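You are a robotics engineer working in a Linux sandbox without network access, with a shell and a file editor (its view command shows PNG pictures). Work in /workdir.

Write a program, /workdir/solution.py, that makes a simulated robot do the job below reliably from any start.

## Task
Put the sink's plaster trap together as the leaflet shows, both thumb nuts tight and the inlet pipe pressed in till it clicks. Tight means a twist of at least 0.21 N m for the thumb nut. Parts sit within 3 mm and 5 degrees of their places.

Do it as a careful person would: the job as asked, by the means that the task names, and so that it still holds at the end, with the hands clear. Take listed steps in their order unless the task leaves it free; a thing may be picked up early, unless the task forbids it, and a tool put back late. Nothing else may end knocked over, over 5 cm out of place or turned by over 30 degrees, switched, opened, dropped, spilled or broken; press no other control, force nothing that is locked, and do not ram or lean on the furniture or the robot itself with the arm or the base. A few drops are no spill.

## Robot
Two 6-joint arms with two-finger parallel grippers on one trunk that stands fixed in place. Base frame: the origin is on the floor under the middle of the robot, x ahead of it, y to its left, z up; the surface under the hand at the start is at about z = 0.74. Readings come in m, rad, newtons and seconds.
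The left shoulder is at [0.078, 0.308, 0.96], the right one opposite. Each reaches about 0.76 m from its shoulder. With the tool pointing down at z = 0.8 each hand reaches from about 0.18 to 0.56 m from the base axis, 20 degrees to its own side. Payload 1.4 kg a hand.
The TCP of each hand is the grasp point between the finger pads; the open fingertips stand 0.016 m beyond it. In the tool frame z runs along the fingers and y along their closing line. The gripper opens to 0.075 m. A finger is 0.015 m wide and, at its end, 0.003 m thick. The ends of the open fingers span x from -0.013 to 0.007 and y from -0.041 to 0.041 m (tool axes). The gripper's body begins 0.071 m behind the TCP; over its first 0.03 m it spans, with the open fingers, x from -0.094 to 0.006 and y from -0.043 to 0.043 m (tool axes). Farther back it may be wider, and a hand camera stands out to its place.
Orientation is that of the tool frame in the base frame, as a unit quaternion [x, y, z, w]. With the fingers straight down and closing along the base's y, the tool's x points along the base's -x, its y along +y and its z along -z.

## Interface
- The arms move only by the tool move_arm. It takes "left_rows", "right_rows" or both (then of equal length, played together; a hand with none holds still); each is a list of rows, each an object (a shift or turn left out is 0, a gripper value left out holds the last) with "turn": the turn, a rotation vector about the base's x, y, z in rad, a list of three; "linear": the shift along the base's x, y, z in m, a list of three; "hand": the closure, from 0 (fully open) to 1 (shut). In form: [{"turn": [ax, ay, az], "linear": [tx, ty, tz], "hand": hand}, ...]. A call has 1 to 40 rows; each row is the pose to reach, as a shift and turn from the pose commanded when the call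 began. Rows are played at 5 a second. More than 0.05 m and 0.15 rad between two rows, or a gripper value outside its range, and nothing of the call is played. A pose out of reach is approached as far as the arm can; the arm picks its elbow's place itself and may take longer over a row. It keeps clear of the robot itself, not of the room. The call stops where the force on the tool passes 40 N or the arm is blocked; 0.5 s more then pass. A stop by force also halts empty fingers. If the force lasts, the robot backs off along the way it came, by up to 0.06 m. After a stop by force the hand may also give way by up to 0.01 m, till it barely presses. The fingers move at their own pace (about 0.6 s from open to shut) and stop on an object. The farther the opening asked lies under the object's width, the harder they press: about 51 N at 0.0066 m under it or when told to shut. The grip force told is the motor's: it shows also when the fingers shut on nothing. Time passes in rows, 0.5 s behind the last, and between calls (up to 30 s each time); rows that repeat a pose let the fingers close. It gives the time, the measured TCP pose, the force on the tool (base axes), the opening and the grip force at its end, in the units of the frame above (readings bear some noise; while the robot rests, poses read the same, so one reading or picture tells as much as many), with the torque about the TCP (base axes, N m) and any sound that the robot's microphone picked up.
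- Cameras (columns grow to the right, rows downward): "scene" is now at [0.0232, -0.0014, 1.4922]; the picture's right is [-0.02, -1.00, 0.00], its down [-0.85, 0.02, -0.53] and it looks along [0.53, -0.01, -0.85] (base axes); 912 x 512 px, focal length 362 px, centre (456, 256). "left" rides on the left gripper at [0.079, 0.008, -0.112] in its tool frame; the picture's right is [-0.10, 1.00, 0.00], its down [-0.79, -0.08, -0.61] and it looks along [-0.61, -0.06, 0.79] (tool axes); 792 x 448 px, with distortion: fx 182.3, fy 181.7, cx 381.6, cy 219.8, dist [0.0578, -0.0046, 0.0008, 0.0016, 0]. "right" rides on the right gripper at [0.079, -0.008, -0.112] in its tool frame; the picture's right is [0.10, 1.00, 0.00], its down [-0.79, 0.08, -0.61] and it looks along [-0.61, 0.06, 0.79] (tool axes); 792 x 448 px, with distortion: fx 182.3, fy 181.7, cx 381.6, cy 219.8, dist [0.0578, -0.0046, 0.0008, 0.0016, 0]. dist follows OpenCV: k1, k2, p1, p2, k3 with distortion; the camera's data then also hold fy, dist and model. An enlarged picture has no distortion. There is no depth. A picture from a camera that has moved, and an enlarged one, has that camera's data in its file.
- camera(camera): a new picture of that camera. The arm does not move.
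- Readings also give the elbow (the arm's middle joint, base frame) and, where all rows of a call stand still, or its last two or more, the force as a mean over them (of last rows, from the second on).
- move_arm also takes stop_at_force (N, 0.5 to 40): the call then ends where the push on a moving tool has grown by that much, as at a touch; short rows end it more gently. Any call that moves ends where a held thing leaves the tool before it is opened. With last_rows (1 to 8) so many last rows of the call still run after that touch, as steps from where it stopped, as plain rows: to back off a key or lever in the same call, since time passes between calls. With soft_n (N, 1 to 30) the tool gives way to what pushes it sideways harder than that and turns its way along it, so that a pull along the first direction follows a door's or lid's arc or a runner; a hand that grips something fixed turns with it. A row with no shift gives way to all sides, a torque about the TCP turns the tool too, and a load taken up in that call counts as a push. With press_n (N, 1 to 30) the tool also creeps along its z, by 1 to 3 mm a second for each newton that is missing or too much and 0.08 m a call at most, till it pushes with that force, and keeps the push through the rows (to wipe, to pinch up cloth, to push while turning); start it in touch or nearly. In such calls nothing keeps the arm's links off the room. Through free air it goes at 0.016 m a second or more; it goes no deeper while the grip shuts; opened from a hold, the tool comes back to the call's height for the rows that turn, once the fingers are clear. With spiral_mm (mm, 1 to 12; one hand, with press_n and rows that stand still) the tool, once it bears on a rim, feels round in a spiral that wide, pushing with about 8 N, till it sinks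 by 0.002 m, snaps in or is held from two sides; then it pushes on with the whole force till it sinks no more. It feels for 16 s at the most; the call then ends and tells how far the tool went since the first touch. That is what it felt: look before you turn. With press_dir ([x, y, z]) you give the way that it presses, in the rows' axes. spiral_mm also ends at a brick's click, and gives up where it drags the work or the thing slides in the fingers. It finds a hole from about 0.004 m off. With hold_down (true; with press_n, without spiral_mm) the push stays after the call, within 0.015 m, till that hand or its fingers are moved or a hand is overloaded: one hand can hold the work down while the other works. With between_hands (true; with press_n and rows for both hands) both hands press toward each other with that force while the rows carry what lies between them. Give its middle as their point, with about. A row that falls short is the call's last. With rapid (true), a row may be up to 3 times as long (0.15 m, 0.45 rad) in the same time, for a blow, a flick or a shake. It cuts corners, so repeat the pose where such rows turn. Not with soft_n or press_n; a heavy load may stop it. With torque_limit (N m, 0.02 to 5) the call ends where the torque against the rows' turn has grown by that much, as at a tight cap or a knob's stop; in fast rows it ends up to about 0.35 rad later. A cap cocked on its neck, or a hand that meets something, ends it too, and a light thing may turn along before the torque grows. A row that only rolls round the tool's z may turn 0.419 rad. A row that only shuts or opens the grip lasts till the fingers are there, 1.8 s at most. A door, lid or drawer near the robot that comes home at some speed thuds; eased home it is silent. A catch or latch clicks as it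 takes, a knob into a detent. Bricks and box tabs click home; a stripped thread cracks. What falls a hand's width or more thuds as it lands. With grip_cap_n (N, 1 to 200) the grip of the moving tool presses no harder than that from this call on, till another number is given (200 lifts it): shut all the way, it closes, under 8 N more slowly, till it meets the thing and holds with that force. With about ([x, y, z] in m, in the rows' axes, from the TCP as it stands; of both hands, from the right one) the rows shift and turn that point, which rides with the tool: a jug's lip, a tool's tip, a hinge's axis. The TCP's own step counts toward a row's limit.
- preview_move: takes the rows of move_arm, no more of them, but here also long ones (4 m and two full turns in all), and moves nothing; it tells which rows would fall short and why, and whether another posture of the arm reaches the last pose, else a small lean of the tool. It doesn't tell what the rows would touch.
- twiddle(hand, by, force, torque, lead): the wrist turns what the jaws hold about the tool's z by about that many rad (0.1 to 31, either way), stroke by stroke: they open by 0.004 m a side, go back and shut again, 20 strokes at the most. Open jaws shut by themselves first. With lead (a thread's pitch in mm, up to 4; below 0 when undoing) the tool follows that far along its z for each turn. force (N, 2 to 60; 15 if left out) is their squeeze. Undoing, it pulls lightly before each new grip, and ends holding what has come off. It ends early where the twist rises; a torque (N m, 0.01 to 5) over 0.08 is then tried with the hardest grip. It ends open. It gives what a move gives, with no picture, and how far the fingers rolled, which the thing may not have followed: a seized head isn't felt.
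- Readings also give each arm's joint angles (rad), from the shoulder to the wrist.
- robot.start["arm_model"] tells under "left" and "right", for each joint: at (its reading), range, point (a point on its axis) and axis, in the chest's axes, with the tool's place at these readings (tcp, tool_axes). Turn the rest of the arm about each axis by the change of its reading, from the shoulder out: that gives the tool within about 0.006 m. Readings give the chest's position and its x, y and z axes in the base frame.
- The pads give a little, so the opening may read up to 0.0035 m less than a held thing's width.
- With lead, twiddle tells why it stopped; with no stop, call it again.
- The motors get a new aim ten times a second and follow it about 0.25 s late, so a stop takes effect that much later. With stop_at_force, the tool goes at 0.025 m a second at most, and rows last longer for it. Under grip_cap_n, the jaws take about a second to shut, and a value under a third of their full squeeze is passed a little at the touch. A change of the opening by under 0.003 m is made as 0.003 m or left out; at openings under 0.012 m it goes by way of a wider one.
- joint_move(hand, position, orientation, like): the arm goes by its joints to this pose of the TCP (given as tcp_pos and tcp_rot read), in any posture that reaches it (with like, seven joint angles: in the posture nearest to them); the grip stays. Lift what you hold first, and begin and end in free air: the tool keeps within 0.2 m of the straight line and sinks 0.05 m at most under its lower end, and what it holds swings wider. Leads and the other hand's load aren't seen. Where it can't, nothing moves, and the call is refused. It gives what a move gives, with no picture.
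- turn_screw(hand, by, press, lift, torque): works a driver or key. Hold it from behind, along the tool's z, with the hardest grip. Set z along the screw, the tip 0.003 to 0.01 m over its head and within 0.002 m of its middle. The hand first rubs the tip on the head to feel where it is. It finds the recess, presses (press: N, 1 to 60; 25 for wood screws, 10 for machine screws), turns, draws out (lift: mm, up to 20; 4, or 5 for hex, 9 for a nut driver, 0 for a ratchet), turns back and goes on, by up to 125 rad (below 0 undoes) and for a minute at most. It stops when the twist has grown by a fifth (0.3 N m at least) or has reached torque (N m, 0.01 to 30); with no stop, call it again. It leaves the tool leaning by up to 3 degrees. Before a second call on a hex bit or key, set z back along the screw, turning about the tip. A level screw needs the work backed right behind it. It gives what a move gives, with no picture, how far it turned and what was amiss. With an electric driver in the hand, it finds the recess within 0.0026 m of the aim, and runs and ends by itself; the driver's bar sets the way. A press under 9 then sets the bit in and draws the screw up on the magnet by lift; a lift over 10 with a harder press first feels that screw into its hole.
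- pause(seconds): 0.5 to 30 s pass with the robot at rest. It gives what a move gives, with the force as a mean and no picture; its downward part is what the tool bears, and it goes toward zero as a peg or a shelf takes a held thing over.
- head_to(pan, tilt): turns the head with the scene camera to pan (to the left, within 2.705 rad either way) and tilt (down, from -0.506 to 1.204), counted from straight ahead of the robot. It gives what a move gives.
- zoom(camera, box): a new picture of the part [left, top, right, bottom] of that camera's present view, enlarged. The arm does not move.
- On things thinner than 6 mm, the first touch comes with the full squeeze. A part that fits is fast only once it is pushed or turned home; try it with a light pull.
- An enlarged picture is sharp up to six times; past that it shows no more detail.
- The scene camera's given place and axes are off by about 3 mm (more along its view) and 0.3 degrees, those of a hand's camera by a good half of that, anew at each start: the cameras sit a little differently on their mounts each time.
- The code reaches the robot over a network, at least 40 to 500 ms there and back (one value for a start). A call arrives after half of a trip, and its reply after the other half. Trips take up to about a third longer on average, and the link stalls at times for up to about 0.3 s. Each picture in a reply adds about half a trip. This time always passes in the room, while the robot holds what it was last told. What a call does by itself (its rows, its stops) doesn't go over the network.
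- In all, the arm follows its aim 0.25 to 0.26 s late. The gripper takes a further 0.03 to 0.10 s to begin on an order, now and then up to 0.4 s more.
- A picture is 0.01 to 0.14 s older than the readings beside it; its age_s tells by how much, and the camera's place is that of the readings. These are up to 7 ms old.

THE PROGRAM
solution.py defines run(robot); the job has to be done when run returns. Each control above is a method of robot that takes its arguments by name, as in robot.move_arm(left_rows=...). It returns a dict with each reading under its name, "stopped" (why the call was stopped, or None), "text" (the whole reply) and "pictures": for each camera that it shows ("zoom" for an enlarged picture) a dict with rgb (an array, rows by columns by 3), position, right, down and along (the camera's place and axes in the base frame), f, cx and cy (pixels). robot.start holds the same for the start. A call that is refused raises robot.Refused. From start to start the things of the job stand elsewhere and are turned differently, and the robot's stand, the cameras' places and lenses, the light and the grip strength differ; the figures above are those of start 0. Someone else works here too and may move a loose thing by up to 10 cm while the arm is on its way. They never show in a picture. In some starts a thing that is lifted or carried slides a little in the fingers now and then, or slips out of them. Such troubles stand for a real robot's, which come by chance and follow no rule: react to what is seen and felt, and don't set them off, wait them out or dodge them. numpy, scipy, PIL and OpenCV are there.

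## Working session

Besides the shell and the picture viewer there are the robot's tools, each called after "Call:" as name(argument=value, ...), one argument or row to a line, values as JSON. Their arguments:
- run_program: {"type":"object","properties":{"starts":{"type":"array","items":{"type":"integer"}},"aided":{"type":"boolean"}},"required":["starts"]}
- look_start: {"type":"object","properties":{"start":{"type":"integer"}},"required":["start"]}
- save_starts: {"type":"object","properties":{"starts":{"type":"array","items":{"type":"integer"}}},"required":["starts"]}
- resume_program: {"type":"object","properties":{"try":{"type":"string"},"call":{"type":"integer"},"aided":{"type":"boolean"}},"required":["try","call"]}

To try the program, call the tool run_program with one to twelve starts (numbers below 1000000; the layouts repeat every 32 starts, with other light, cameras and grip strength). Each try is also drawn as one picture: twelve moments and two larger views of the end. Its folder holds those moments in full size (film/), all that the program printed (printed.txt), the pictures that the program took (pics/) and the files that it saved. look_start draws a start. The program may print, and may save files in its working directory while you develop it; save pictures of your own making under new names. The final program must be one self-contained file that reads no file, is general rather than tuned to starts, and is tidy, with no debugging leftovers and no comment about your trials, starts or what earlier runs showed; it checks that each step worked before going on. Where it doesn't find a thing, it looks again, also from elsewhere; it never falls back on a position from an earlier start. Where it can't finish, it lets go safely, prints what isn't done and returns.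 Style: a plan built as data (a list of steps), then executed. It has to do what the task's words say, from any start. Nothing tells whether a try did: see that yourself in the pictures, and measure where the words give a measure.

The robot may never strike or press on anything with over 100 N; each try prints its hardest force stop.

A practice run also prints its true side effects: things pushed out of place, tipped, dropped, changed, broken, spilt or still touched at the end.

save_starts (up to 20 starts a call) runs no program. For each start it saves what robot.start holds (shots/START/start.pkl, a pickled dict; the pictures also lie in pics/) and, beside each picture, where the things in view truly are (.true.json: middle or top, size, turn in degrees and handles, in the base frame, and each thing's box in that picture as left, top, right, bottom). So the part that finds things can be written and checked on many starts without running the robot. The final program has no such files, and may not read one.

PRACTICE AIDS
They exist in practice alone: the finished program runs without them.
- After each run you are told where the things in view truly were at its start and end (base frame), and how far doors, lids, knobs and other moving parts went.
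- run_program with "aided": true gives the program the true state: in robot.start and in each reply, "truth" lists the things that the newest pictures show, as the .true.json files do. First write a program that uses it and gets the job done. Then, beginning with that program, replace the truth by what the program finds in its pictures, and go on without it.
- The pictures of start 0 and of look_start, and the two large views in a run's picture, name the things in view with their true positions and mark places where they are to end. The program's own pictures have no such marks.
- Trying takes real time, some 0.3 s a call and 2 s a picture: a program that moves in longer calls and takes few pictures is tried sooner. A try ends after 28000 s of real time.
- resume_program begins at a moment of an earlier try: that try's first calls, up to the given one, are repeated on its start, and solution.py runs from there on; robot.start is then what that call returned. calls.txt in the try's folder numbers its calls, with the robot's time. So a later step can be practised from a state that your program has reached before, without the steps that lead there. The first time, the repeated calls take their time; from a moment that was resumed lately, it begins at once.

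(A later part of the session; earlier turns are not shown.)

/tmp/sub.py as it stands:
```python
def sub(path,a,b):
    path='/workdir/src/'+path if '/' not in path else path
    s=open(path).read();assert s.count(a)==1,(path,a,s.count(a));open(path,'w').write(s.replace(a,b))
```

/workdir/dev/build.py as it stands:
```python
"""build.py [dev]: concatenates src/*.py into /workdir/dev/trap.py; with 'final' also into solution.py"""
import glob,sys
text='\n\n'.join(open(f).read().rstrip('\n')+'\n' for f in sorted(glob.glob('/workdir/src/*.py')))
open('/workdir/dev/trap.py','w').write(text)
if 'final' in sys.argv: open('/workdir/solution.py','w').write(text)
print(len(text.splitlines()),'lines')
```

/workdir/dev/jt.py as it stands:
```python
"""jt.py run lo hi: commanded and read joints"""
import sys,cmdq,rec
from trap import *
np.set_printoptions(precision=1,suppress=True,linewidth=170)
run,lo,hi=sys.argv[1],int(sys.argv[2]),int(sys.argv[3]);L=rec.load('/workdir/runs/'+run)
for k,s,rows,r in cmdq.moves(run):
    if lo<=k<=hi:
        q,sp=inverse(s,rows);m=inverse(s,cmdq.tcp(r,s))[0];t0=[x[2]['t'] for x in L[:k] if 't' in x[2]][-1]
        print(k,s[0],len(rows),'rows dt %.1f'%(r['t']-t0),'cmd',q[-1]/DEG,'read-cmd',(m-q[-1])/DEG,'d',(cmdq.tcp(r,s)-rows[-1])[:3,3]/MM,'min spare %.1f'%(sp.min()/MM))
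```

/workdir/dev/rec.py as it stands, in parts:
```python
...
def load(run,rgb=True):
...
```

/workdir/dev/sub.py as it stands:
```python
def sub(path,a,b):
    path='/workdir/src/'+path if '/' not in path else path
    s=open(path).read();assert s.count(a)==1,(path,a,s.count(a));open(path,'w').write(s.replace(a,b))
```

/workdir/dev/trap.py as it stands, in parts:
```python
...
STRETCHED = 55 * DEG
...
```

Call:
run_program(
  starts=[43,107,102,130,98,75],
  aided=true,
)

```text
start 43: the program ran to its end; ended at 87 s after 33 calls; force stops 0; side effects: none; picture: runs/040_start43/film.png
truly, at the start (base frame, m): trap tank middle [0.463, -0.069, 0.792], turned -175.0 degrees; tall blue weir middle [0.7, 0.0, 0.784], turned 180.0 degrees; middle yellow weir middle [0.66, 0.0, 0.779], turned 180.0 degrees; low green weir middle [0.74, 0.0, 0.774], turned 180.0 degrees; strainer basket middle [0.343, 0.077, 0.778], turned 94.0 degrees; trap lid middle [0.727, 0.158, 0.753], turned -179.0 degrees; thumb nut middle [0.306, 0.166, 0.748], turned 8.0 degrees; thumb nut middle [0.307, -0.013, 0.748], turned -90.0 degrees; inlet pipe middle [0.444, 0.086, 0.759], turned -105.0 degrees; trap leaflet middle [0.521, -0.313, 0.873], turned -179.0 degrees
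truly, at the end (base frame, m): trap tank middle [0.463, -0.069, 0.792], turned -175.0 degrees; tall blue weir middle [0.7, 0.0, 0.784], turned 180.0 degrees; middle yellow weir middle [0.66, 0.0, 0.779], turned 180.0 degrees; low green weir middle [0.74, 0.0, 0.774], turned 180.0 degrees; strainer basket middle [0.343, 0.077, 0.778], turned 94.0 degrees; trap lid middle [0.727, 0.158, 0.753], turned -179.0 degrees; thumb nut middle [0.306, 0.166, 0.748], turned 8.0 degrees; thumb nut middle [0.307, -0.013, 0.748], turned -90.0 degrees; inlet pipe middle [0.444, 0.086, 0.759], turned -105.0 degrees; trap leaflet middle [0.521, -0.313, 0.873], turned -179.0 degrees

start 107: the program ran to its end; ended at 91 s after 33 calls; force stops 0; side effects: none; picture: runs/040_start107/film.png
truly, at the start (base frame, m): trap tank middle [0.463, -0.069, 0.792], turned -175.0 degrees; tall blue weir middle [0.7, 0.0, 0.784], turned 180.0 degrees; middle yellow weir middle [0.66, 0.0, 0.779], turned 180.0 degrees; low green weir middle [0.74, 0.0, 0.774], turned 180.0 degrees; strainer basket middle [0.343, 0.077, 0.778], turned 94.0 degrees; trap lid middle [0.727, 0.158, 0.753], turned -179.0 degrees; thumb nut middle [0.306, 0.166, 0.748], turned 8.0 degrees; thumb nut middle [0.307, -0.013, 0.748], turned -90.0 degrees; inlet pipe middle [0.444, 0.086, 0.759], turned -105.0 degrees; trap leaflet middle [0.521, -0.313, 0.873], turned -179.0 degrees
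truly, at the end (base frame, m): trap tank middle [0.463, -0.069, 0.792], turned -175.0 degrees; tall blue weir middle [0.7, 0.0, 0.784], turned 180.0 degrees; middle yellow weir middle [0.66, 0.0, 0.779], turned 180.0 degrees; low green weir middle [0.74, 0.0, 0.774], turned 180.0 degrees; strainer basket middle [0.343, 0.077, 0.778], turned 94.0 degrees; trap lid middle [0.727, 0.158, 0.753], turned -179.0 degrees; thumb nut middle [0.306, 0.166, 0.748], turned 8.0 degrees; thumb nut middle [0.307, -0.013, 0.748], turned -90.0 degrees; inlet pipe middle [0.444, 0.086, 0.759], turned -105.0 degrees; trap leaflet middle [0.521, -0.313, 0.873], turned -179.0 degrees; plaster tablet middle [0.898, 0.015, 0.75], turned -94.0 degrees

start 102: the program ran to its end; ended at 89 s after 36 calls; force stops 0; side effects: none; picture: runs/040_start102/film.png
truly, at the start (base frame, m): trap tank middle [0.494, -0.082, 0.792], turned 180.0 degrees; tall blue weir middle [0.7, 0.0, 0.784], turned 180.0 degrees; middle yellow weir middle [0.66, 0.0, 0.779], turned 180.0 degrees; low green weir middle [0.74, 0.0, 0.774], turned 180.0 degrees; strainer basket middle [0.315, -0.09, 0.778], turned 122.0 degrees; trap lid middle [0.517, 0.121, 0.753], turned 173.0 degrees; thumb nut middle [0.371, 0.137, 0.748], turned 17.0 degrees; thumb nut middle [0.239, 0.135, 0.748], turned -99.0 degrees; inlet pipe middle [0.293, 0.078, 0.759], turned 94.0 degrees; trap leaflet middle [0.579, -0.307, 0.873], turned 179.0 degrees
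truly, at the end (base frame, m): trap tank middle [0.494, -0.082, 0.792], turned 180.0 degrees; tall blue weir middle [0.7, 0.0, 0.784], turned 180.0 degrees; middle yellow weir middle [0.66, 0.0, 0.779], turned 180.0 degrees; low green weir middle [0.74, 0.0, 0.774], turned 180.0 degrees; strainer basket middle [0.315, -0.09, 0.778], turned 122.0 degrees; trap lid middle [0.517, 0.121, 0.753], turned 173.0 degrees; thumb nut middle [0.371, 0.137, 0.748], turned 17.0 degrees; thumb nut middle [0.239, 0.135, 0.748], turned -99.0 degrees; inlet pipe middle [0.293, 0.078, 0.759], turned 94.0 degrees; trap leaflet middle [0.579, -0.307, 0.873], turned 179.0 degrees

start 130: the program ran to its end; ended at 87 s after 36 calls; force stops 0; side effects: none; picture: runs/040_start130/film.png
truly, at the start (base frame, m): trap tank middle [0.481, -0.065, 0.792], turned -180.0 degrees; tall blue weir middle [0.7, 0.0, 0.784], turned 180.0 degrees; middle yellow weir middle [0.66, 0.0, 0.779], turned 180.0 degrees; low green weir middle [0.74, 0.0, 0.774], turned 180.0 degrees; strainer basket middle [0.275, -0.226, 0.778], turned -51.0 degrees; trap lid middle [0.521, 0.138, 0.753], turned 179.0 degrees; thumb nut middle [0.362, 0.168, 0.748], turned -124.0 degrees; thumb nut middle [0.279, 0.062, 0.748], turned 142.0 degrees; inlet pipe middle [0.281, -0.025, 0.759], turned 40.0 degrees; trap leaflet middle [0.549, -0.281, 0.873], turned 176.0 degrees
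truly, at the end (base frame, m): trap tank middle [0.481, -0.065, 0.792], turned -180.0 degrees; tall blue weir middle [0.7, 0.0, 0.784], turned 180.0 degrees; middle yellow weir middle [0.66, 0.0, 0.779], turned 180.0 degrees; low green weir middle [0.74, 0.0, 0.774], turned 180.0 degrees; strainer basket middle [0.275, -0.226, 0.778], turned -51.0 degrees; trap lid middle [0.521, 0.138, 0.753], turned 179.0 degrees; thumb nut middle [0.362, 0.168, 0.748], turned -124.0 degrees; thumb nut middle [0.279, 0.062, 0.748], turned 142.0 degrees; inlet pipe middle [0.281, -0.025, 0.759], turned 40.0 degrees; trap leaflet middle [0.549, -0.281, 0.873], turned 176.0 degrees; plaster tablet middle [0.898, 0.015, 0.75], turned -94.0 degrees; yellow pot middle [0.902, 0.1, 0.754], turned -168.0 degrees

start 98: the program ran to its end; ended at 89 s after 36 calls; force stops 0; side effects: none; picture: runs/040_start98/film.png
truly, at the start (base frame, m): trap tank middle [0.481, -0.065, 0.792], turned -180.0 degrees; tall blue weir middle [0.7, 0.0, 0.784], turned 180.0 degrees; middle yellow weir middle [0.66, 0.0, 0.779], turned 180.0 degrees; low green weir middle [0.74, 0.0, 0.774], turned 180.0 degrees; strainer basket middle [0.275, -0.226, 0.778], turned -51.0 degrees; trap lid middle [0.521, 0.138, 0.753], turned 179.0 degrees; thumb nut middle [0.362, 0.168, 0.748], turned -124.0 degrees; thumb nut middle [0.279, 0.062, 0.748], turned 142.0 degrees; inlet pipe middle [0.281, -0.025, 0.759], turned 40.0 degrees; trap leaflet middle [0.549, -0.281, 0.873], turned 176.0 degrees
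truly, at the end (base frame, m): trap tank middle [0.481, -0.065, 0.792], turned -180.0 degrees; tall blue weir middle [0.7, 0.0, 0.784], turned 180.0 degrees; middle yellow weir middle [0.66, 0.0, 0.779], turned 180.0 degrees; low green weir middle [0.74, 0.0, 0.774], turned 180.0 degrees; strainer basket middle [0.275, -0.226, 0.778], turned -51.0 degrees; trap lid middle [0.521, 0.138, 0.753], turned 179.0 degrees; thumb nut middle [0.362, 0.168, 0.748], turned -124.0 degrees; thumb nut middle [0.279, 0.062, 0.748], turned 142.0 degrees; inlet pipe middle [0.281, -0.025, 0.759], turned 40.0 degrees; trap leaflet middle [0.549, -0.281, 0.873], turned 176.0 degrees

start 75: the program ran to its end; ended at 86 s after 38 calls; force stops 0; side effects: none; picture: runs/040_start75/film.png
truly, at the start (base frame, m): trap tank middle [0.463, -0.069, 0.792], turned -175.0 degrees; tall blue weir middle [0.7, 0.0, 0.784], turned 180.0 degrees; middle yellow weir middle [0.66, 0.0, 0.779], turned 180.0 degrees; low green weir middle [0.74, 0.0, 0.774], turned 180.0 degrees; strainer basket middle [0.343, 0.077, 0.778], turned 94.0 degrees; trap lid middle [0.727, 0.158, 0.753], turned -179.0 degrees; thumb nut middle [0.306, 0.166, 0.748], turned 8.0 degrees; thumb nut middle [0.307, -0.013, 0.748], turned -90.0 degrees; inlet pipe middle [0.444, 0.086, 0.759], turned -105.0 degrees; trap leaflet middle [0.521, -0.313, 0.873], turned -179.0 degrees
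truly, at the end (base frame, m): trap tank middle [0.463, -0.069, 0.792], turned -175.0 degrees; tall blue weir middle [0.7, 0.0, 0.784], turned 180.0 degrees; middle yellow weir middle [0.66, 0.0, 0.779], turned 180.0 degrees; low green weir middle [0.74, 0.0, 0.774], turned 180.0 degrees; strainer basket middle [0.343, 0.077, 0.778], turned 94.0 degrees; trap lid middle [0.727, 0.158, 0.753], turned -179.0 degrees; thumb nut middle [0.306, 0.166, 0.748], turned 8.0 degrees; thumb nut middle [0.307, -0.013, 0.748], turned -90.0 degrees; inlet pipe middle [0.444, 0.086, 0.759], turned -105.0 degrees; trap leaflet middle [0.521, -0.313, 0.873], turned -179.0 degrees
```

```bash
cd /workdir; tail -n 12 runs/040_start43/log.txt | cut -c1-200; grep -n "park\|PARK" src/h_job.py
```

```text
    . #33 right tank: sup 0.56 shown 0.96 d [ 1.9 -2.8 -1.9] r 0.3
Traceback (most recent call last):
  File "/workdir/dev/trap.py", line 968, in settle
    self.slide(T, free=False)
    ~~~~~~~~~~^^^^^^^^^^^^^^^
  File "/workdir/dev/hooks.py", line 24, in g
    try: r=f(self,*a,**k)
           ~^^^^^^^^^^^^^
  File "/workdir/dev/trap.py", line 941, in slide
    shares = np.r_[eased(max(np.divide(gap(start, T), (pace, 5 * pace)))), [1] * 4 * (self.aim[2] < STRETCHED)]
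                                                                           ~~~~~~~~^~~~~~~~~~~~~~~~~~~~~~~~~~~
TypeError: can't multiply sequence by non-int of type 'numpy.bool'
25:            arm.go([tucked(arm.joints()), PARK])
84:            self.travel(arm, PARK)
251:            out = top - arm.links(PARK)[0, :3, 3]
371:            if np.abs(arm.joints() - PARK).max() > 0.1:
375:                self.travel(arm, PARK)
394:            self.travel(self.unsurveyed.pop(0), PARK)
403:        self.travel(hop.arm, PARK)
```

```bash
cd /workdir/dev; python3 - <<'EOF'
from sub import sub
sub('e_arm.py','[1] * 4 * (self.aim[2] < STRETCHED)]','np.ones(4 * (self.aim[2] < STRETCHED))]')
import numpy as np
print(np.r_[[.5],np.ones(4*(np.float64(1)<2))],np.r_[[.5],np.ones(4*(np.float64(3)<2))])
EOF
python3 build.py; python3 -m pyflakes trap.py 2>/dev/null | head
```

```text
[0.5 1.  1.  1.  1. ] [0.5]
2158 lines
```

Call:
run_program(
  starts=[43,107,102,130,98,75],
  aided=true,
)

```text
start 43: the program ran to its end; ended at 489 s after 204 calls; force stops 0; side effects: none; picture: runs/041_start43/film.png
truly, at the start (base frame, m): trap tank middle [0.463, -0.069, 0.792], turned -175.0 degrees; tall blue weir middle [0.7, 0.0, 0.784], turned 180.0 degrees; middle yellow weir middle [0.66, 0.0, 0.779], turned 180.0 degrees; low green weir middle [0.74, 0.0, 0.774], turned 180.0 degrees; strainer basket middle [0.343, 0.077, 0.778], turned 94.0 degrees; trap lid middle [0.727, 0.158, 0.753], turned -179.0 degrees; thumb nut middle [0.306, 0.166, 0.748], turned 8.0 degrees; thumb nut middle [0.307, -0.013, 0.748], turned -90.0 degrees; inlet pipe middle [0.444, 0.086, 0.759], turned -105.0 degrees; trap leaflet middle [0.521, -0.313, 0.873], turned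 -179.0 degrees
truly, at the end (base frame, m): trap tank middle [0.394, -0.1, 0.792], turned -131.0 degrees; tall blue weir middle [0.42, -0.068, 0.782], turned 49.0 degrees; middle yellow weir middle [0.394, -0.099, 0.777], turned -131.0 degrees; low green weir middle [0.368, -0.13, 0.772], turned 49.0 degrees; strainer basket middle [0.343, 0.077, 0.778], turned 94.0 degrees; trap lid middle [0.727, 0.158, 0.753], turned -179.0 degrees; thumb nut middle [0.306, 0.166, 0.748], turned 8.0 degrees; thumb nut middle [0.307, -0.013, 0.748], turned -90.0 degrees; inlet pipe middle [0.414, 0.091, 0.76], turned 176.0 degrees; trap leaflet middle [0.521, -0.313, 0.873], turned -179.0 degrees
truly, parts that move: brown mailer right inner wall turns from 90 (shut) to 0 (open) degrees: 0 at the start, 0 to 0 on the way, 0 at the end; brown mailer right wall top turns from 90 (shut) to 0 (open) degrees: 0 at the start, 0 to 0 on the way, 0 at the end; brown mailer right outer wall turns from 90 (shut) to 0 (open) degrees: -0 at the start, -0 to -0 on the way, -0 at the end; brown mailer right back ear turns from 90 (shut) to 0 (open) degrees: 0 at the start, 0 to 0 on the way, 0 at the end; brown mailer right lid wing turns from 90 (shut) to 0 (open) degrees: 0 at the start, 0 to 0 on the way, 0 at the end

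start 107: the program ran to its end; ended at 704 s after 287 calls; force stops 0; side effects: none; picture: runs/041_start107/film.png
truly, at the start (base frame, m): trap tank middle [0.463, -0.069, 0.792], turned -175.0 degrees; tall blue weir middle [0.7, 0.0, 0.784], turned 180.0 degrees; middle yellow weir middle [0.66, 0.0, 0.779], turned 180.0 degrees; low green weir middle [0.74, 0.0, 0.774], turned 180.0 degrees; strainer basket middle [0.343, 0.077, 0.778], turned 94.0 degrees; trap lid middle [0.727, 0.158, 0.753], turned -179.0 degrees; thumb nut middle [0.306, 0.166, 0.748], turned 8.0 degrees; thumb nut middle [0.307, -0.013, 0.748], turned -90.0 degrees; inlet pipe middle [0.444, 0.086, 0.759], turned -105.0 degrees; trap leaflet middle [0.521, -0.313, 0.873], turned -179.0 degrees
truly, at the end (base frame, m): trap tank middle [0.376, -0.085, 0.792], turned 159.0 degrees; tall blue weir middle [0.415, -0.1, 0.782], turned 159.0 degrees; middle yellow weir middle [0.377, -0.085, 0.777], turned 159.0 degrees; low green weir middle [0.787, 0.033, 0.742], turned -100.0 degrees; strainer basket middle [0.343, 0.077, 0.778], turned 94.0 degrees; trap lid middle [0.727, 0.158, 0.753], turned -179.0 degrees; thumb nut middle [0.306, 0.166, 0.748], turned 8.0 degrees; thumb nut middle [0.468, 0.001, 0.748], turned -71.0 degrees; inlet pipe middle [0.414, 0.091, 0.76], turned 176.0 degrees; trap leaflet middle [0.521, -0.313, 0.873], turned -179.0 degrees
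truly, parts that move: brown mailer right inner wall turns from 90 (shut) to 0 (open) degrees: 0 at the start, 0 to 0 on the way, 0 at the end; brown mailer right wall top turns from 90 (shut) to 0 (open) degrees: 0 at the start, 0 to 0 on the way, 0 at the end; brown mailer right outer wall turns from 90 (shut) to 0 (open) degrees: -0 at the start, -0 to -0 on the way, -0 at the end; brown mailer right back ear turns from 90 (shut) to 0 (open) degrees: 0 at the start, 0 to 0 on the way, 0 at the end; brown mailer right front ear turns from 90 (shut) to 0 (open) degrees: -0 at the start, -0 to -0 on the way, -0 at the end; brown mailer right lid wing turns from 90 (shut) to 0 (open) degrees: 0 at the start, 0 to 0 on the way, 0 at the end

start 102: the program ran to its end; ended at 371 s after 166 calls; force stops 0; side effects: none; picture: runs/041_start102/film.png
truly, at the start (base frame, m): trap tank middle [0.494, -0.082, 0.792], turned 180.0 degrees; tall blue weir middle [0.7, 0.0, 0.784], turned 180.0 degrees; middle yellow weir middle [0.66, 0.0, 0.779], turned 180.0 degrees; low green weir middle [0.74, 0.0, 0.774], turned 180.0 degrees; strainer basket middle [0.315, -0.09, 0.778], turned 122.0 degrees; trap lid middle [0.517, 0.121, 0.753], turned 173.0 degrees; thumb nut middle [0.371, 0.137, 0.748], turned 17.0 degrees; thumb nut middle [0.239, 0.135, 0.748], turned -99.0 degrees; inlet pipe middle [0.293, 0.078, 0.759], turned 94.0 degrees; trap leaflet middle [0.579, -0.307, 0.873], turned 179.0 degrees
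truly, at the end (base frame, m): trap tank middle [0.351, -0.075, 0.792], turned -151.0 degrees; tall blue weir middle [0.387, -0.054, 0.782], turned -151.0 degrees; middle yellow weir middle [0.352, -0.074, 0.777], turned -151.0 degrees; low green weir middle [0.316, -0.094, 0.772], turned -151.0 degrees; strainer basket middle [0.261, -0.212, 0.778], turned 106.0 degrees; trap lid middle [0.517, 0.121, 0.753], turned 173.0 degrees; thumb nut middle [0.371, 0.137, 0.748], turned 17.0 degrees; thumb nut middle [0.239, 0.135, 0.748], turned -99.0 degrees; inlet pipe middle [0.293, 0.078, 0.759], turned 94.0 degrees
truly, parts that move: brown mailer right inner wall turns from 90 (shut) to 0 (open) degrees: 0 at the start, 0 to 0 on the way, 0 at the end; brown mailer right outer wall turns from 90 (shut) to 0 (open) degrees: -0 at the start, -0 to -0 on the way, -0 at the end; brown mailer right back ear turns from 90 (shut) to 0 (open) degrees: 0 at the start, 0 to 0 on the way, 0 at the end; brown mailer right front ear turns from 90 (shut) to 0 (open) degrees: -0 at the start, -0 to -0 on the way, -0 at the end; brown mailer right lid wing turns from 90 (shut) to 0 (open) degrees: 0 at the start, 0 to 0 on the way, 0 at the end; brown mailer right wall top turns from 90 (shut) to 0 (open) degrees: 0 at the start, 0 to 0 on the way, 0 at the end

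start 130: the program ran to its end; ended at 465 s after 190 calls; force stops 0; side effects: none; picture: runs/041_start130/film.png
truly, at the start (base frame, m): trap tank middle [0.481, -0.065, 0.792], turned -180.0 degrees; tall blue weir middle [0.7, 0.0, 0.784], turned 180.0 degrees; middle yellow weir middle [0.66, 0.0, 0.779], turned 180.0 degrees; low green weir middle [0.74, 0.0, 0.774], turned 180.0 degrees; strainer basket middle [0.275, -0.226, 0.778], turned -51.0 degrees; trap lid middle [0.521, 0.138, 0.753], turned 179.0 degrees; thumb nut middle [0.362, 0.168, 0.748], turned -124.0 degrees; thumb nut middle [0.279, 0.062, 0.748], turned 142.0 degrees; inlet pipe middle [0.281, -0.025, 0.759], turned 40.0 degrees; trap leaflet middle [0.549, -0.281, 0.873], turned 176.0 degrees
truly, at the end (base frame, m): trap tank middle [0.343, -0.033, 0.792], turned -151.0 degrees; tall blue weir middle [0.379, -0.013, 0.782], turned -151.0 degrees; middle yellow weir middle [0.343, -0.033, 0.777], turned -151.0 degrees; low green weir middle [0.785, -0.014, 0.742], turned 180.0 degrees; strainer basket middle [0.275, -0.226, 0.778], turned -51.0 degrees; trap lid middle [0.521, 0.138, 0.753], turned 179.0 degrees; thumb nut middle [0.362, 0.168, 0.748], turned -124.0 degrees; thumb nut middle [0.279, 0.062, 0.748], turned 142.0 degrees; inlet pipe middle [0.278, 0.147, 0.76], turned 144.0 degrees
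truly, parts that move: brown mailer right inner wall turns from 90 (shut) to 0 (open) degrees: 0 at the start, 0 to 0 on the way, 0 at the end; brown mailer right outer wall turns from 90 (shut) to 0 (open) degrees: -0 at the start, -0 to -0 on the way, -0 at the end; brown mailer right back ear turns from 90 (shut) to 0 (open) degrees: 0 at the start, 0 to 0 on the way, 0 at the end; brown mailer right front ear turns from 90 (shut) to 0 (open) degrees: -0 at the start, -0 to -0 on the way, -0 at the end; brown mailer right lid wing turns from 90 (shut) to 0 (open) degrees: 0 at the start, 0 to 0 on the way, 0 at the end; brown mailer right wall top turns from 90 (shut) to 0 (open) degrees: 0 at the start, 0 to 0 on the way, 0 at the end

start 98: the program ran to its end; ended at 623 s after 242 calls; force stops 0; side effects: none; picture: runs/041_start98/film.png
truly, at the start (base frame, m): trap tank middle [0.481, -0.065, 0.792], turned -180.0 degrees; tall blue weir middle [0.7, 0.0, 0.784], turned 180.0 degrees; middle yellow weir middle [0.66, 0.0, 0.779], turned 180.0 degrees; low green weir middle [0.74, 0.0, 0.774], turned 180.0 degrees; strainer basket middle [0.275, -0.226, 0.778], turned -51.0 degrees; trap lid middle [0.521, 0.138, 0.753], turned 179.0 degrees; thumb nut middle [0.362, 0.168, 0.748], turned -124.0 degrees; thumb nut middle [0.279, 0.062, 0.748], turned 142.0 degrees; inlet pipe middle [0.281, -0.025, 0.759], turned 40.0 degrees; trap leaflet middle [0.549, -0.281, 0.873], turned 176.0 degrees
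truly, at the end (base frame, m): trap tank middle [0.343, 0.037, 0.792], turned 151.0 degrees; tall blue weir middle [0.66, 0.144, 0.742], turned 158.0 degrees; middle yellow weir middle [0.343, 0.036, 0.777], turned -29.0 degrees; low green weir middle [0.742, 0.0, 0.774], turned -180.0 degrees; strainer basket middle [0.275, -0.226, 0.778], turned -51.0 degrees; trap lid middle [0.532, 0.108, 0.753], turned 121.0 degrees; thumb nut middle [0.362, 0.168, 0.748], turned -124.0 degrees; thumb nut middle [0.283, 0.175, 0.748], turned 143.0 degrees; inlet pipe middle [0.408, 0.178, 0.759], turned -23.0 degrees; yellow pot middle [0.902, 0.1, 0.754], turned -168.0 degrees; plaster tablet middle [0.898, 0.015, 0.75], turned -94.0 degrees; brown mailer right inner wall middle [0.984, 0.089, 0.741], turned to 0.0 degrees (shut 90.0, open 0.0); brown mailer right wall top middle [1.012, 0.089, 0.741], turned to 0.0 degrees (shut 90.0, open 0.0)
truly, parts that move: brown mailer right inner wall turns from 90 (shut) to 0 (open) degrees: 0 at the start, 0 to 0 on the way, 0 at the end; brown mailer right wall top turns from 90 (shut) to 0 (open) degrees: 0 at the start, 0 to 0 on the way, 0 at the end; brown mailer right outer wall turns from 90 (shut) to 0 (open) degrees: -0 at the start, -0 to -0 on the way, -0 at the end; brown mailer right back ear turns from 90 (shut) to 0 (open) degrees: 0 at the start, 0 to 0 on the way, 0 at the end; brown mailer right lid wing turns from 90 (shut) to 0 (open) degrees: 0 at the start, 0 to 0 on the way, 0 at the end; brown mailer right front ear turns from 90 (shut) to 0 (open) degrees: -0 at the start, -0 to -0 on the way, -0 at the end

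start 75: the program ran to its end; ended at 360 s after 165 calls; force stops 0; side effects: none; picture: runs/041_start75/film.png
truly, at the start (base frame, m): trap tank middle [0.463, -0.069, 0.792], turned -175.0 degrees; tall blue weir middle [0.7, 0.0, 0.784], turned 180.0 degrees; middle yellow weir middle [0.66, 0.0, 0.779], turned 180.0 degrees; low green weir middle [0.74, 0.0, 0.774], turned 180.0 degrees; strainer basket middle [0.343, 0.077, 0.778], turned 94.0 degrees; trap lid middle [0.727, 0.158, 0.753], turned -179.0 degrees; thumb nut middle [0.306, 0.166, 0.748], turned 8.0 degrees; thumb nut middle [0.307, -0.013, 0.748], turned -90.0 degrees; inlet pipe middle [0.444, 0.086, 0.759], turned -105.0 degrees; trap leaflet middle [0.521, -0.313, 0.873], turned -179.0 degrees
truly, at the end (base frame, m): trap tank middle [0.348, -0.118, 0.792], turned 170.0 degrees; tall blue weir middle [0.389, -0.125, 0.782], turned 170.0 degrees; middle yellow weir middle [0.348, -0.118, 0.777], turned 170.0 degrees; low green weir middle [0.308, -0.111, 0.772], turned 170.0 degrees; strainer basket middle [0.343, 0.077, 0.778], turned 94.0 degrees; trap lid middle [0.727, 0.158, 0.753], turned -179.0 degrees; thumb nut middle [0.306, 0.166, 0.748], turned 8.0 degrees; thumb nut middle [0.307, -0.013, 0.748], turned -90.0 degrees; inlet pipe middle [0.414, 0.091, 0.76], turned 176.0 degrees; trap leaflet middle [0.521, -0.313, 0.873], turned -179.0 degrees
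truly, parts that move: brown mailer right inner wall turns from 90 (shut) to 0 (open) degrees: 0 at the start, 0 to 0 on the way, 0 at the end; brown mailer right wall top turns from 90 (shut) to 0 (open) degrees: 0 at the start, 0 to 0 on the way, 0 at the end; brown mailer right back ear turns from 90 (shut) to 0 (open) degrees: 0 at the start, 0 to 0 on the way, 0 at the end; brown mailer right lid wing turns from 90 (shut) to 0 (open) degrees: 0 at the start, 0 to 0 on the way, 0 at the end; brown mailer right outer wall turns from 90 (shut) to 0 (open) degrees: -0 at the start, -0 to -0 on the way, -0 at the end
```

```bash
cd /workdir; for r in runs/041*; do echo "== $r"; awk '/^HOP.*weir/{sub(/ -> .*/,""); gsub(/ +/," "); print} /^Trying|^Done/{print "   " substr($0,1,60)} /WORK_LOOSE/{w=1;printf "   tugs:"} w&&/bear/{match($0,/#[0-9]+/); n=substr($0,RSTART,RLENGTH); match($0,/ at \[[^]]*\]/); a=substr($0,RSTART+5,RLENGTH-6); gsub(/ +/," ",a); match($0,/ w [0-9.-]+/); printf " %s(%s)%s%s", n,a,substr($0,RSTART,RLENGTH), ($0~/STOP/?" STOP":"")} w&&!/bear|WORK_LOOSE/{w=0;print ""}' $r/log.txt; done | cut -c1-420
```

```text
== runs/041_start102
HOP left yellow weir skew 24 take(651.6 46.8 807.3 y-89.9 t45.6) q[ 19. 64. 53. 22. 65. -53.] spare 30
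   tugs: #81(641.8 55.8 808.5) w 5.0 #82(642.4 55.8 810.8) w 5.0 #83(673.6 41.8 849.5) w 4.0 #84(646.7 48.2 846.6) w 4.0
   Done: slide the yellow weir into its slots.
HOP left blue weir skew 27 take(691.4 48.0 814.4 y-91.7 t66.6) q[ 13. 71. 50. -1. 48. -37.] spare 26
   tugs: #108(690.1 48.2 820. ) w 9.2 #109(685.8 47.7 818. ) w 8.5 STOP #110(692.9 49.5 822.7) w 9.2 #111(687. 46.8 820.3) w 8.5 STOP #112(686.3 46.5 821.9) w 8.5 STOP #113(687.8 44.7 824.1) w 8.3 STOP #114(695.7 27.4 862.8) w 3.7 STOP #115(685.8 42.1 856.5) w 3.7
   Done: slide the blue weir into its slots.
HOP left green weir skew 39 take(729.1 46.8 795.0 y-90.5 t63.1) q[ 16. 79. 37. 2. 65. -39.] spare 11
   tugs: #142(728.9 44.4 801.5) w 12.0 #143(725. 42.4 798.3) w 11.0 STOP #144(730.1 44.7 803.4) w 11.8 #145(726. 42.3 800.9) w 10.7 STOP #146(726.7 42.7 801.8) w 10.5 STOP #147(725.7 41.9 807. ) w 9.7 STOP #148(795.2 74. 969.5) w 3.7 ()   Trying again: the left arm does not reach the place.

HOP left green weir skew 42 take(189.9 454.6 1032.0 y52.0 t43.4) q[-25. 1. 99. 95. 130. 36.] spare 136
   Done: slide the green weir into its slots.
== runs/041_start107
HOP left yellow weir skew 27 take(649.1 46.2 805.0 y-89.8 t62.6) q[ 15. 69. 56. 0. 52. -39.] spare 35
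   tugs: #55(649.2 44.2 808.5) w 9.6 #56(650.4 46. 809.1) w 9.6 #57(644.9 44.7 807.7) w 8.9 STOP #58(644.4 44. 809.1) w 8.3 STOP #59(644.1 42.9 810.9) w 8.1 STOP #60(646.2 41.2 813.4) w 8.1 STOP #61(645.6 37.7 815.6) w 7.9 STOP #62(645.3 35.8 818.1) w 7.6 STOP #63(643.9 34.6 820.1) w 7.3 STOP #64(643.1 33.1 822. ) w 7.2 STOP #65(659.9 32.2 869.5) w 3.8 #66(644.8 47.1 860.3) w 3.7
   Done: slide the yellow weir into its slots.
HOP left blue weir skew 39 take(687.6 45.3 814.4 y-90.6 t66.7) q[ 17. 74. 47. -6. 63. -34.] spare 5
   tugs: #110(687.8 44.2 818.2) w 10.8 #111(682. 42. 816.2) w 10.1 STOP #112(682.8 40.7 816.8) w 9.6 STOP #113(683.9 38.8 818.5) w 9.3 STOP #114(684.8 37.7 820.4) w 8.9 STOP #115(686.1 34.6 823.4) w 8.1 STOP #116(756.3 81.4 968.2) w 0.0 STOP ()   Trying again: the left arm does not reach the place.

HOP right blue weir skew 30 take(691.4 -58.1 816.3 y89.2 t54.2) q[ 16. 70. 44. 16. 61. -47.] spare 19
   tugs: #147(676.5 -57.1 815.7) w 4.8 #148(673.5 -57.2 814.8) w 4.7 STOP #149(677.9 -58.4 817.5) w 4.8 #150(673.3 -56. 816.1) w 4.7 STOP #151(739.2 -59.7 888.9) w 4.0 #152(689. -62.1 888.2) w 3.9
   Done: slide the blue weir into its slots.
HOP right green weir skew 39 take(726.9 -47.0 795.7 y89.7 t58.5) q[ 18. 81. 31. 10. 69. -43.] spare 6
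   tugs: #197(725.5 -38.9 809.6) w 7.4 #198(721. -33.6 811.9) w 6.4 STOP #199(773.8 -58.8 919.4) w 0.0 STOP #200(719.5 -47.7 943.9) w 0.0
   Trying again: the green weir is not in the fingers.
HOP right green weir skew 42 take(722.6 -18.3 794.4 y96.1 t67.5) q[ 20. 77. 46. -11. 71. -38.] spare 21
   tugs: #254(722.2 -15.7 798.5) w 10.6 STOP #255(725.6 -18.5 803.7) w 11.0 #256(723.2 -15.5 801.1) w 10.3 STOP #257(723.2 -15.8 801.7) w 10.0 STOP #258(779.9 -43.5 911.8) w 0.0 STOP #259(711.4 -19. 905.9) w 0.0
   Trying again: the green weir is not in the fingers.
   Trying again: there is no way to bring the green weir to its
   Trying again: there is no way to bring the green weir to its
   Trying again: the green weir is nowhere to be seen.
   Trying again: there is no way to bring the green weir to its
   Trying again: there is no way to bring the green weir to its
   Trying again: there is no way to bring the green weir to its
== runs/041_start130
HOP left yellow weir skew 18 take(659.4 42.8 805.2 y-90.0 t60.7) q[ 14. 70. 49. 14. 44. -45.] spare 24
   tugs: #74(657. 41.9 804.8) w 7.5 #75(654.6 42.2 804. ) w 6.8 STOP #76(654.6 42.5 804.6) w 7.0 STOP #77(661.4 44.8 807.3) w 7.5 #78(655.8 42.3 806. ) w 7.0 STOP #79(655.7 42.1 808. ) w 6.8 STOP #80(654.1 41.3 811.7) w 6.8 STOP #81(653.7 40.6 812.5) w 6.6 STOP #82(653.3 39.7 814.6) w 6.6 STOP #83(653.6 39.2 815.8) w 6.4 STOP #84(696.2 33.8 885. ) w 4.0 #85(657.8 43.6 881.3) w 4.0
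   Done: slide the yellow weir into its slots.
HOP left blue weir skew 27 take(698.0 42.6 814.4 y-90.3 t66.2) q[ 14. 75. 43. 3. 49. -36.] spare 18
   tugs: #111(696. 43.9 818.6) w 9.9 #112(696.9 44. 820.2) w 9.9 #113(691. 41.7 818.7) w 9.0 STOP #114(690.4 40.2 819.5) w 9.2 STOP #115(693.1 38.8 821.9) w 8.8 STOP #116(691. 37.4 822.8) w 8.6 STOP #117(690.9 33.6 828.3) w 8.6 STOP #118(689.9 33.6 829.4) w 8.4 STOP #119(695.2 21.6 864.6) w 4.0 STOP #120(692.6 41.4 851.5) w 4.0
   Done: slide the blue weir into its slots.
HOP left green weir skew 42 take(736.1 41.3 794.8 y-90.4 t64.3) q[ 18. 83. 32. 1. 68. -37.] spare 7
   tugs: #147(730.7 30.6 798.6) w 12.8 STOP #148(729.5 30.1 800.3) w 12.3 STOP #149(729.4 30.9 800.3) w 11.9 STOP #150(728.6 30.1 802. ) w 11.9 STOP #151(725.4 30.3 797. ) w 11.2 STOP #152(726.7 30.1 805.1) w 11.2 STOP #153(726. 29.3 805.6) w 11.0 STOP #154(727.8 27.2 812.2) w 10.3 STOP #155(790. 57.7 919. ) w 0.0 STOP #156(723.6 40.5 903.4) w 0.0
   Trying again: the green weir is not in the fingers.
   Trying again: there is no way to bring the green weir to its
   Trying again: there is no way to bring the green weir to its
   Trying again: there is no way to bring the green weir to its
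   Trying again: the green weir is nowhere to be seen.
   Trying again: there is no way to bring the green weir to its
   Trying again: there is no way to bring the green weir to its
   Trying again: there is no way to bring the green weir to its
== runs/041_start43
HOP left yellow weir skew 30 take(653.9 49.4 808.4 y-92.3 t60.4) q[ 17. 65. 60. -2. 58. -42.] spare 43
   tugs: #53(657.1 49.1 811.4) w 9.0 #54(653.6 48.8 810.3) w 8.5 STOP #55(652.8 48.5 810.4) w 8.1 STOP #56(654.2 47.8 811.7) w 8.3 STOP #57(654.6 45.2 814.9) w 7.9 STOP #58(654.4 43.2 816.2) w 7.6 STOP #59(653.8 38.9 821. ) w 7.2 STOP #60(708.2 50.6 899.3) w 3.7 #61(657.3 56.4 892.6) w 3.7
   Done: slide the yellow weir into its slots.
HOP left blue weir skew 36 take(693.0 49.2 814.6 y-91.1 t65.8) q[ 16. 75. 44. -2. 60. -35.] spare 7
   Trying again: the left arm does not reach the place.
HOP right blue weir skew 24 take(690.8 -44.6 813.8 y103.1 t70.7) q[ 13. 69. 59. -12. 44. -37.] spare 41
   tugs: #118(694.8 -44.3 815.9) w 8.5 #119(690.7 -44.7 813.3) w 7.9 STOP #120(689.8 -44.6 813.7) w 7.6 STOP #121(690.7 -42.6 816.6) w 7.8 STOP #122(690.6 -41.1 817.9) w 7.6 STOP #123(690.8 -39.3 821.2) w 7.6 STOP #124(768.5 -77.6 924.1) w 3.9 #125(694.7 -49. 922.9) w 3.9
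   Done: slide the blue weir into its slots.
HOP right green weir skew 42 take(731.7 -42.9 796.2 y90.1 t55.5) q[ 20. 80. 31. 12. 77. -48.] spare 6
   Trying again: the right arm does not reach the place.
HOP right green weir skew 39 take(732.1 -43.7 794.3 y98.1 t67.1) q[ 17. 76. 49. -11. 66. -40.] spare 25
   tugs: #183(731.3 -38.6 799.1) w 9.6 #184(727.9 -38.2 797.7) w 8.9 STOP #185(775.9 -53.6 869.1) w 3.9 #186(732.6 -49. 864.1) w 3.9
   Done: slide the green weir into its slots.
== runs/041_start75
HOP right yellow weir skew 24 take(650.5 -44.9 807.2 y91.4 t46.6) q[ 19. 63. 56. 18. 66. -53.] spare 36
   tugs: #58(643.6 -46. 809.2) w 5.8 #59(641.1 -46.6 808.4) w 5.6 STOP #60(645.6 -48.6 812.1) w 5.8 #61(640.9 -47. 810.4) w 5.4 STOP #62(640.6 -47.1 811.2) w 5.3 STOP #63(693.1 -30.8 873.3) w 4.2 #64(649.6 -50.3 868.7) w 4.0
   Done: slide the yellow weir into its slots.
HOP right blue weir skew 27 take(690.0 -45.4 816.3 y90.5 t53.7) q[ 16. 74. 37. 21. 60. -48.] spare 11
   tugs: #94(684.4 -44.5 823.5) w 8.5 #95(678.4 -42.5 820.7) w 7.0 STOP #96(695.7 -36. 842. ) w 7.6 #97(688.1 -38.3 850. ) w 4.0
   Done: slide the blue weir into its slots.
HOP right green weir skew 39 take(728.2 -45.2 795.0 y90.1 t63.0) q[ 16. 80. 37. 2. 65. -39.] spare 10
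   tugs: #144(725.5 -37.8 799.9) w 10.9 #145(722.1 -37. 797.8) w 9.7 STOP #146(725. -40.9 805. ) w 10.2 #147(720.5 -38.4 801.7) w 9.2 STOP #148(782.9 -71.9 904.4) w 3.9 #149(720.6 -51. 901.6) w 3.9
   Done: slide the green weir into its slots.
== runs/041_start98
HOP left yellow weir skew 18 take(657.6 44.4 805.2 y-90.3 t60.7) q[ 15. 69. 51. 12. 44. -45.] spare 28
   tugs: #73(654.5 45.4 804.4) w 6.5 #74(655.3 45.7 805.5) w 6.5 #75(652.3 44.9 804.5) w 6.1 STOP #76(652.2 44.4 805.4) w 6.1 STOP #77(652.2 43.5 806.3) w 6.1 STOP #78(653.3 41.4 809.1) w 6.1 STOP #79(671.6 28.5 847.2) w 4.2 STOP #80(662.9 50.9 841.4) w 3.8
   Done: slide the yellow weir into its slots.
HOP right blue weir skew 33 take(695.8 -49.7 815.3 y90.8 t61.0) q[ 17. 69. 52. 1. 61. -41.] spare 28
   tugs: #127(692.6 -45.5 816. ) w 11.0 #128(684.6 -45.8 814.2) w 8.7 STOP #129(696.3 -45.7 822.6) w 9.5 #130(685.5 -40.9 817.6) w 8.0 STOP #131(682.8 -35.5 823.5) w 6.8 STOP #132(774.4 -88.7 929.5) w 0.0 STOP #133(683.3 -50.7 917.4) w 0.0
   Trying again: the blue weir is not in the fingers.
HOP right blue weir skew 21 take(630.6 86.4 814.1 y82.5 t66.0) q[ 26. 81. 29. 11. 47. -28.] spare 3
   Trying again: the blue weir is not where it was.
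HOP right blue weir skew 21 take(630.6 86.4 814.1 y82.4 t66.1) q[ 26. 81. 29. 11. 47. -28.] spare 3
   Trying again: the blue weir is not where it was.
HOP right blue weir skew 21 take(630.7 86.4 814.0 y82.5 t66.1) q[ 26. 81. 29. 11. 47. -28.] spare 3
   Trying again: the blue weir is not where it was.
   Trying again: the blue weir is nowhere to be seen.
   Trying again: the left arm finds no free way.
HOP left blue weir skew 12 take(620.5 180.0 818.0 y-84.6 t40.7) q[ 6. 60. 54. 43. 54. -68.] spare 32
   Trying again: the blue weir is not where it was.
HOP left blue weir skew 12 take(620.4 180.0 818.1 y-84.6 t40.7) q[ 6. 60. 54. 43. 54. -68.] spare 32
   Trying again: the blue weir is not where it was.
```

```bash
cd /workdir/dev; cat cmdq.py | head -30; grep -n "def rack_shape" -A8 ../src/b_shapes.py; python3 jt.py 041_start102 79 84; python3 jt.py 041_start102 106 111;python3 jt.py 041_start107 54 58; python3 - <<'EOF'
import rec
L=rec.load('/workdir/runs/041_start107')
print(L[57][2]['text'][:900])
EOF
```

```text
import rec,numpy as np
from trap import *
def tcp(r,s): return pose(r[s+'_tcp_pos'],Rotation.from_quat(r[s+'_tcp_rot']).as_rotvec())
def moves(run):
    L=rec.load('/workdir/runs/'+run);C={s:tcp(L[0][2],s) for s in SIDES}
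    for k,(n,kw,r) in enumerate(L):
        if n=='joint_move' and 'refused' not in r: C[kw['hand']]=pose(kw['position'],Rotation.from_quat(kw['orientation']).as_rotvec())
        if n!='move_arm' or 'refused' in r: continue
        for s in SIDES:
            if s+'_rows' in kw:
                rows=[]
                for w in kw[s+'_rows']:
                    T=C[s].copy();T[:3,:3]=Rotation.from_rotvec(w['turn']).as_matrix()@T[:3,:3];T[:3,3]+=w['linear'];rows.append(T)
                C[s]=tcp(r,s) if r['stopped'] or 'out of reach' in r['text'] else rows[-1]
                yield k,s,np.array(rows),r
164:def rack_shape():
165-    s = Shape(4, (0, 0, 10), 2)
166-    for x in ((-56, -43.1), (-36.9, -3.1), (3.1, 36.9), (43.1, 56)):
167-        s.box(x, (-35.5, 35.5), (0, 21))
168-    return s
169-
170-
171-def basket_shape():
172-    s = Shape(2.5, (0, 0, 38), ROUND)
79 l 7 rows dt 2.0 cmd [ 19.   67.1  50.9  21.3  61.2 -50.5] read-cmd [ 0.1 -1.1  0.1  0.3  0.   0.1] d [ 0.8 -1.3 10.7] min spare 25.5
80 l 1 rows dt 1.1 cmd [ 19.   67.1  50.9  21.3  61.2 -50.5] read-cmd [-0.7 -1.6  0.3  4.  -2.1 -3.5] d [-7.7  6.4  8.8] min spare 26.9
81 l 5 rows dt 1.6 cmd [ 18.6  65.   49.2  14.7  61.2 -51.3] read-cmd [-0.5  0.1  1.5 11.1 -2.  -0.8] d [-40.4  14.  -38. ] min spare 24.5
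82 l 4 rows dt 1.4 cmd [ 18.2  62.9  48.6  14.2  62.2 -51.7] read-cmd [-0.1  2.   2.  11.9 -2.4 -0.6] d [-49.9  10.1 -66.6] min spare 23.7
83 l 4 rows dt 1.4 cmd [ 17.9  62.4  48.1  12.2  63.2 -52.1] read-cmd [ 0.7  1.4  1.4  5.9 -2.8  0.5] d [-30.2  -7.5 -42.3] min spare 22.9
84 l 6 rows dt 1.8 cmd [ 19.1  61.7  47.7  28.3  61.6 -50.1] read-cmd [-0.1  0.9  0.3  0.2 -0.4 -0.6] d [ -3.    1.3 -11.9] min spare 22.4
106 l 7 rows dt 2.2 cmd [ 13.1  72.7  49.9  -1.4  44.1 -33.8] read-cmd [-0.1 -1.2  0.2  0.2  0.4  0.2] d [ 2.8  1.4 11.2] min spare 24.7
107 l 1 rows dt 1.5 cmd [ 13.1  72.7  49.9  -1.4  44.1 -33.8] read-cmd [-0.3 -1.1  0.2  0.6 -2.2 -0.6] d [-2.7 -1.2 10.9] min spare 25.4
108 l 5 rows dt 1.5 cmd [ 12.8  69.   48.2  -7.3  44.  -34.4] read-cmd [-0.1  2.2  2.4  5.6 -2.1 -0. ] d [-26.8   2.2 -58.3] min spare 23.1
109 l 4 rows dt 2.0 cmd [ 12.4  67.8  48.1  -7.9  45.3 -34.8] read-cmd [ 0.1  3.5  2.2  7.7 -5.2 -1.7] d [-38.3  -4.2 -75.8] min spare 23.0
110 l 6 rows dt 1.8 cmd [ 12.2  68.7  46.7 -10.8  47.2 -34.9] read-cmd [ 0.4  2.8  2.5 10.1 -4.6  1.3] d [-43.4  -7.7 -79.7] min spare 21.2
111 l 4 rows dt 1.8 cmd [ 11.8  67.   47.7 -10.9  48.5 -35.3] read-cmd [ 0.7  5.   0.7 12.2 -8.2  0.3] d [-52.8 -17.4 -95.7] min spare 22.5
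54 l 1 rows dt 1.3 cmd [ 16.2  71.   54.4   5.5  52.5 -39.2] read-cmd [-0.2 -0.8 -0.4  0.9 -1.5 -1.2] d [ 0.8 -1.1 10.7] min spare 32.1
55 l 5 rows dt 1.8 cmd [ 15.8  67.2  52.9  -0.5  52.3 -39.9] read-cmd [-0.1  3.   1.3  5.9 -2.  -1. ] d [-30.    4.6 -58.1] min spare 29.8
56 l 4 rows dt 1.5 cmd [ 15.5  66.5  52.7  -1.7  53.6 -40.3] read-cmd [ 0.1  3.7  1.5  7.1 -3.2 -0.8] d [-37.5   1.  -70.1] min spare 29.5
57 l 4 rows dt 2.0 cmd [ 15.1  66.3  52.4  -3.4  54.9 -40.7] read-cmd [ 0.4  3.8  2.  10.1 -6.3 -2.2] d [-52.6  -6.1 -81.8] min spare 29.0
58 l 6 rows dt 2.5 cmd [ 14.8  66.   51.7  -5.8  56.8 -40.7] read-cmd [ 0.6  4.1  2.7 12.2 -9.1 -1.8] d [-65.4 -13.  -96.8] min spare 28.0
t: 140.2
left_tcp_pos: [0.6606, 0.0428, 0.7929]
left_tcp_rot: [0.543, 0.672, -0.221, 0.452]
left_wrist_force: [-2.1, 1.0, 1.0]
left_mean force: [1.54, 0.2, -5.8]
left_torque: [0.13, 0.34, -0.86]
left_grip_width: 0.0089
left_grasp_force: 59.0
left_joint angles: [0.271, 1.222, 0.0, 0.951, 0.115, 0.848, -0.749]
left_elbow: [0.3179, 0.228, 1.05]
right_tcp_pos: [0.1956, -0.4717, 1.0421]
right_tcp_rot: [0.452, 0.885, -0.051, 0.098]
right_wrist_force: [0.5, 1.0, -0.7]
right_mean force: [0.62, -0.38, 0.2]
right_torque: [-0.02, -0.04, 0.0]
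right_grip_width: 0.0377
right_grasp_force: 0.0
right_joint angles: [-0.901, -0.206, 0.0, 1.745, 1.382, 1.583, 0.042]
right_elbow: [0.0389, -0.2731, 1.218]
left joints allow a turn about the tool's z of: [1.222, -2.094]
chest position: [0.0, -0.0, 0.9598]
chest axes: [[1.0, 0.0, -0.0001], [0.0, 1.0, 0.0], [0.0001, 0.0, 1.0]]
head pan, tilt: [0.002, 1.0]
stops s
```

```bash
cd /workdir/dev; for s in 102 107; do grep -v '^ *\. ' ../runs/037_start$s/log.txt | grep -A14 -m1 '^HOP.*weir skew' | cut -c1-150 | sed -E 's/ +/ /g' | tail -n 7; done; python3 - <<'EOF'
import rec
for run in('037_start102','037_start107'):
    L=rec.load('/workdir/runs/'+run);c=0
    for k,(n,kw,r) in enumerate(L):
        if 'grip_cap_n' in kw and c<1:
            c+=1
            for j in range(k,k+4):
                n,kw,r=L[j]
                if n=='move_arm':
                    s='left' if 'left_rows' in kw else 'right';rows=kw[s+'_rows'];print(j,len(rows),{a:b for a,b in kw.items() if 'rows' not in a},[w.get('hand') for w in rows][:3],r[s+'_grip_width'],r[s+'_grasp_force'],r['heard'] if 'heard' in r else '')
EOF
grep -n "def finger_points" -B22 -A12 ../src/b_shapes.py | grep -v '^\d*-$' | cut -c1-160
```

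```text
 grip #72 l at [651. 48.1 800.1] err [-2.5 -0.2 -4.9] F [ 3.8 1.2 -0.1] w 7.3
 LIFT
 grip #74 l at [652.4 48.2 900.1] err [-1.4 -0.4 -4.5] F [ 1.4 -0.3 0.7] w 4.5
 ENTER
 go #77 l at [334.5 -48.3 900.2] err [-1.9 1.9 -2.4] F [ 0.8 -0.1 2.3] w 4.5 in tank (12.3 -4.7 105.5 y1.0 t1.0)
 slide #79 l at [335.9 -51.3 884.3] err [ 0.7 2.8 -1.6] F [0.7 0.9 1.4] w 4.5 in tank (11.6 -2.9 89.4 y0.6 t0.8)
 shake #82 l at [334.8 -51.2 865.3] err [ 0.4 0.4 -1. ] F [-1. 1.5 -0.3] w 4.5 in tank (13.1 0.1 69.5 y0.2 t0.3)
 grip #55 l at [650.2 41.3 879.8] err [0.2 0.3 0.3] F [-1.3 0. 0.3] w 0.0
 TROUBLE lift the yellow weir is not in the fingers
Trying again: the yellow weir is not in the fingers.
WITHDRAW
 grip #56 l at [650. 41.1 879.8] err [0. 0.1 0.3] F [ 0.8 0.5 -0.5] w 12.0
 go #58 l at [ 158.9 467.7 1040.6] err [0.7 0.9 0.5] F [2. 1. 2.] w 12.0
CHECKPOINT 58
39 1 {'grip_cap_n': 200} [1.0] 0.0457 59.2 
40 9 {} [None, None, None] 0.0457 58.8 
42 7 {} [None, None, None] 0.0457 59.0 
37 1 {'grip_cap_n': 200} [1.0] 0.0277 58.6 
38 2 {} [None, None] 0.0277 59.4 
39 15 {} [None, None, None] 0.0277 58.9 
40 2 {} [None, None] 0.0277 59.1 
235-        for (z1, *_), (z0, back, front, thick) in zip(FINGER_STATIONS, FINGER_STATIONS[1:]):
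236-            s.box((back, front), (side * (half - 0.5), side * (half + thick)), (z0, z1 + 1), False)
237-    s.box((-94, 10), (-half - 30, half + 30), (-75, -58), False)
238-    s.box((-94, 10), (-45, 45), (-101, -75), False)
239-    s.box((-78, -10), (-34, 34), (-275, -101), False)
240-    if with_camera:
241-        s.box((-10, 75), (-14, 14), (-136, -116), False)
242-        s.box((62, 101), (-24, 24), (-146, -110), False)
243-    return s
244-
245-
246-def link_shape(x, z):
247-    s = Shape()
248-    s.box(x, (-36, 36), z, False)
249-    return s
250-
251-
252-LINK_SHAPES = (link_shape((-36, 36), (0, 300)), link_shape((-90, 30), (-30, 260)),
253-               link_shape((-36, 36), (-30, 100)))
254-
255-
256-@cache
257:def finger_points(opening):
258-    """Points on the fingers at an opening in mm, close enough to feel out narrow gaps."""
259-    stations = np.array(FINGER_STATIONS, float)[::-1]
260-    points = []
261-    for z in (16, 10, 3, -5, -14, -24, -35, -47):
262-        back, front, thick = (np.interp(z, stations[:, 0], column) for column in stations.T[1:])
263-        for x in np.linspace(back, front, int((front - back) / 8) + 2):
264-            points += [(x, side * (opening / 2 + out), z) for side in (-1, 1) for out in (0, thick)]
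265-    return np.array(points) * MM
266-
267-
268-@cache
269-def palm_points(opening):grep: warning: stray \ before d
```

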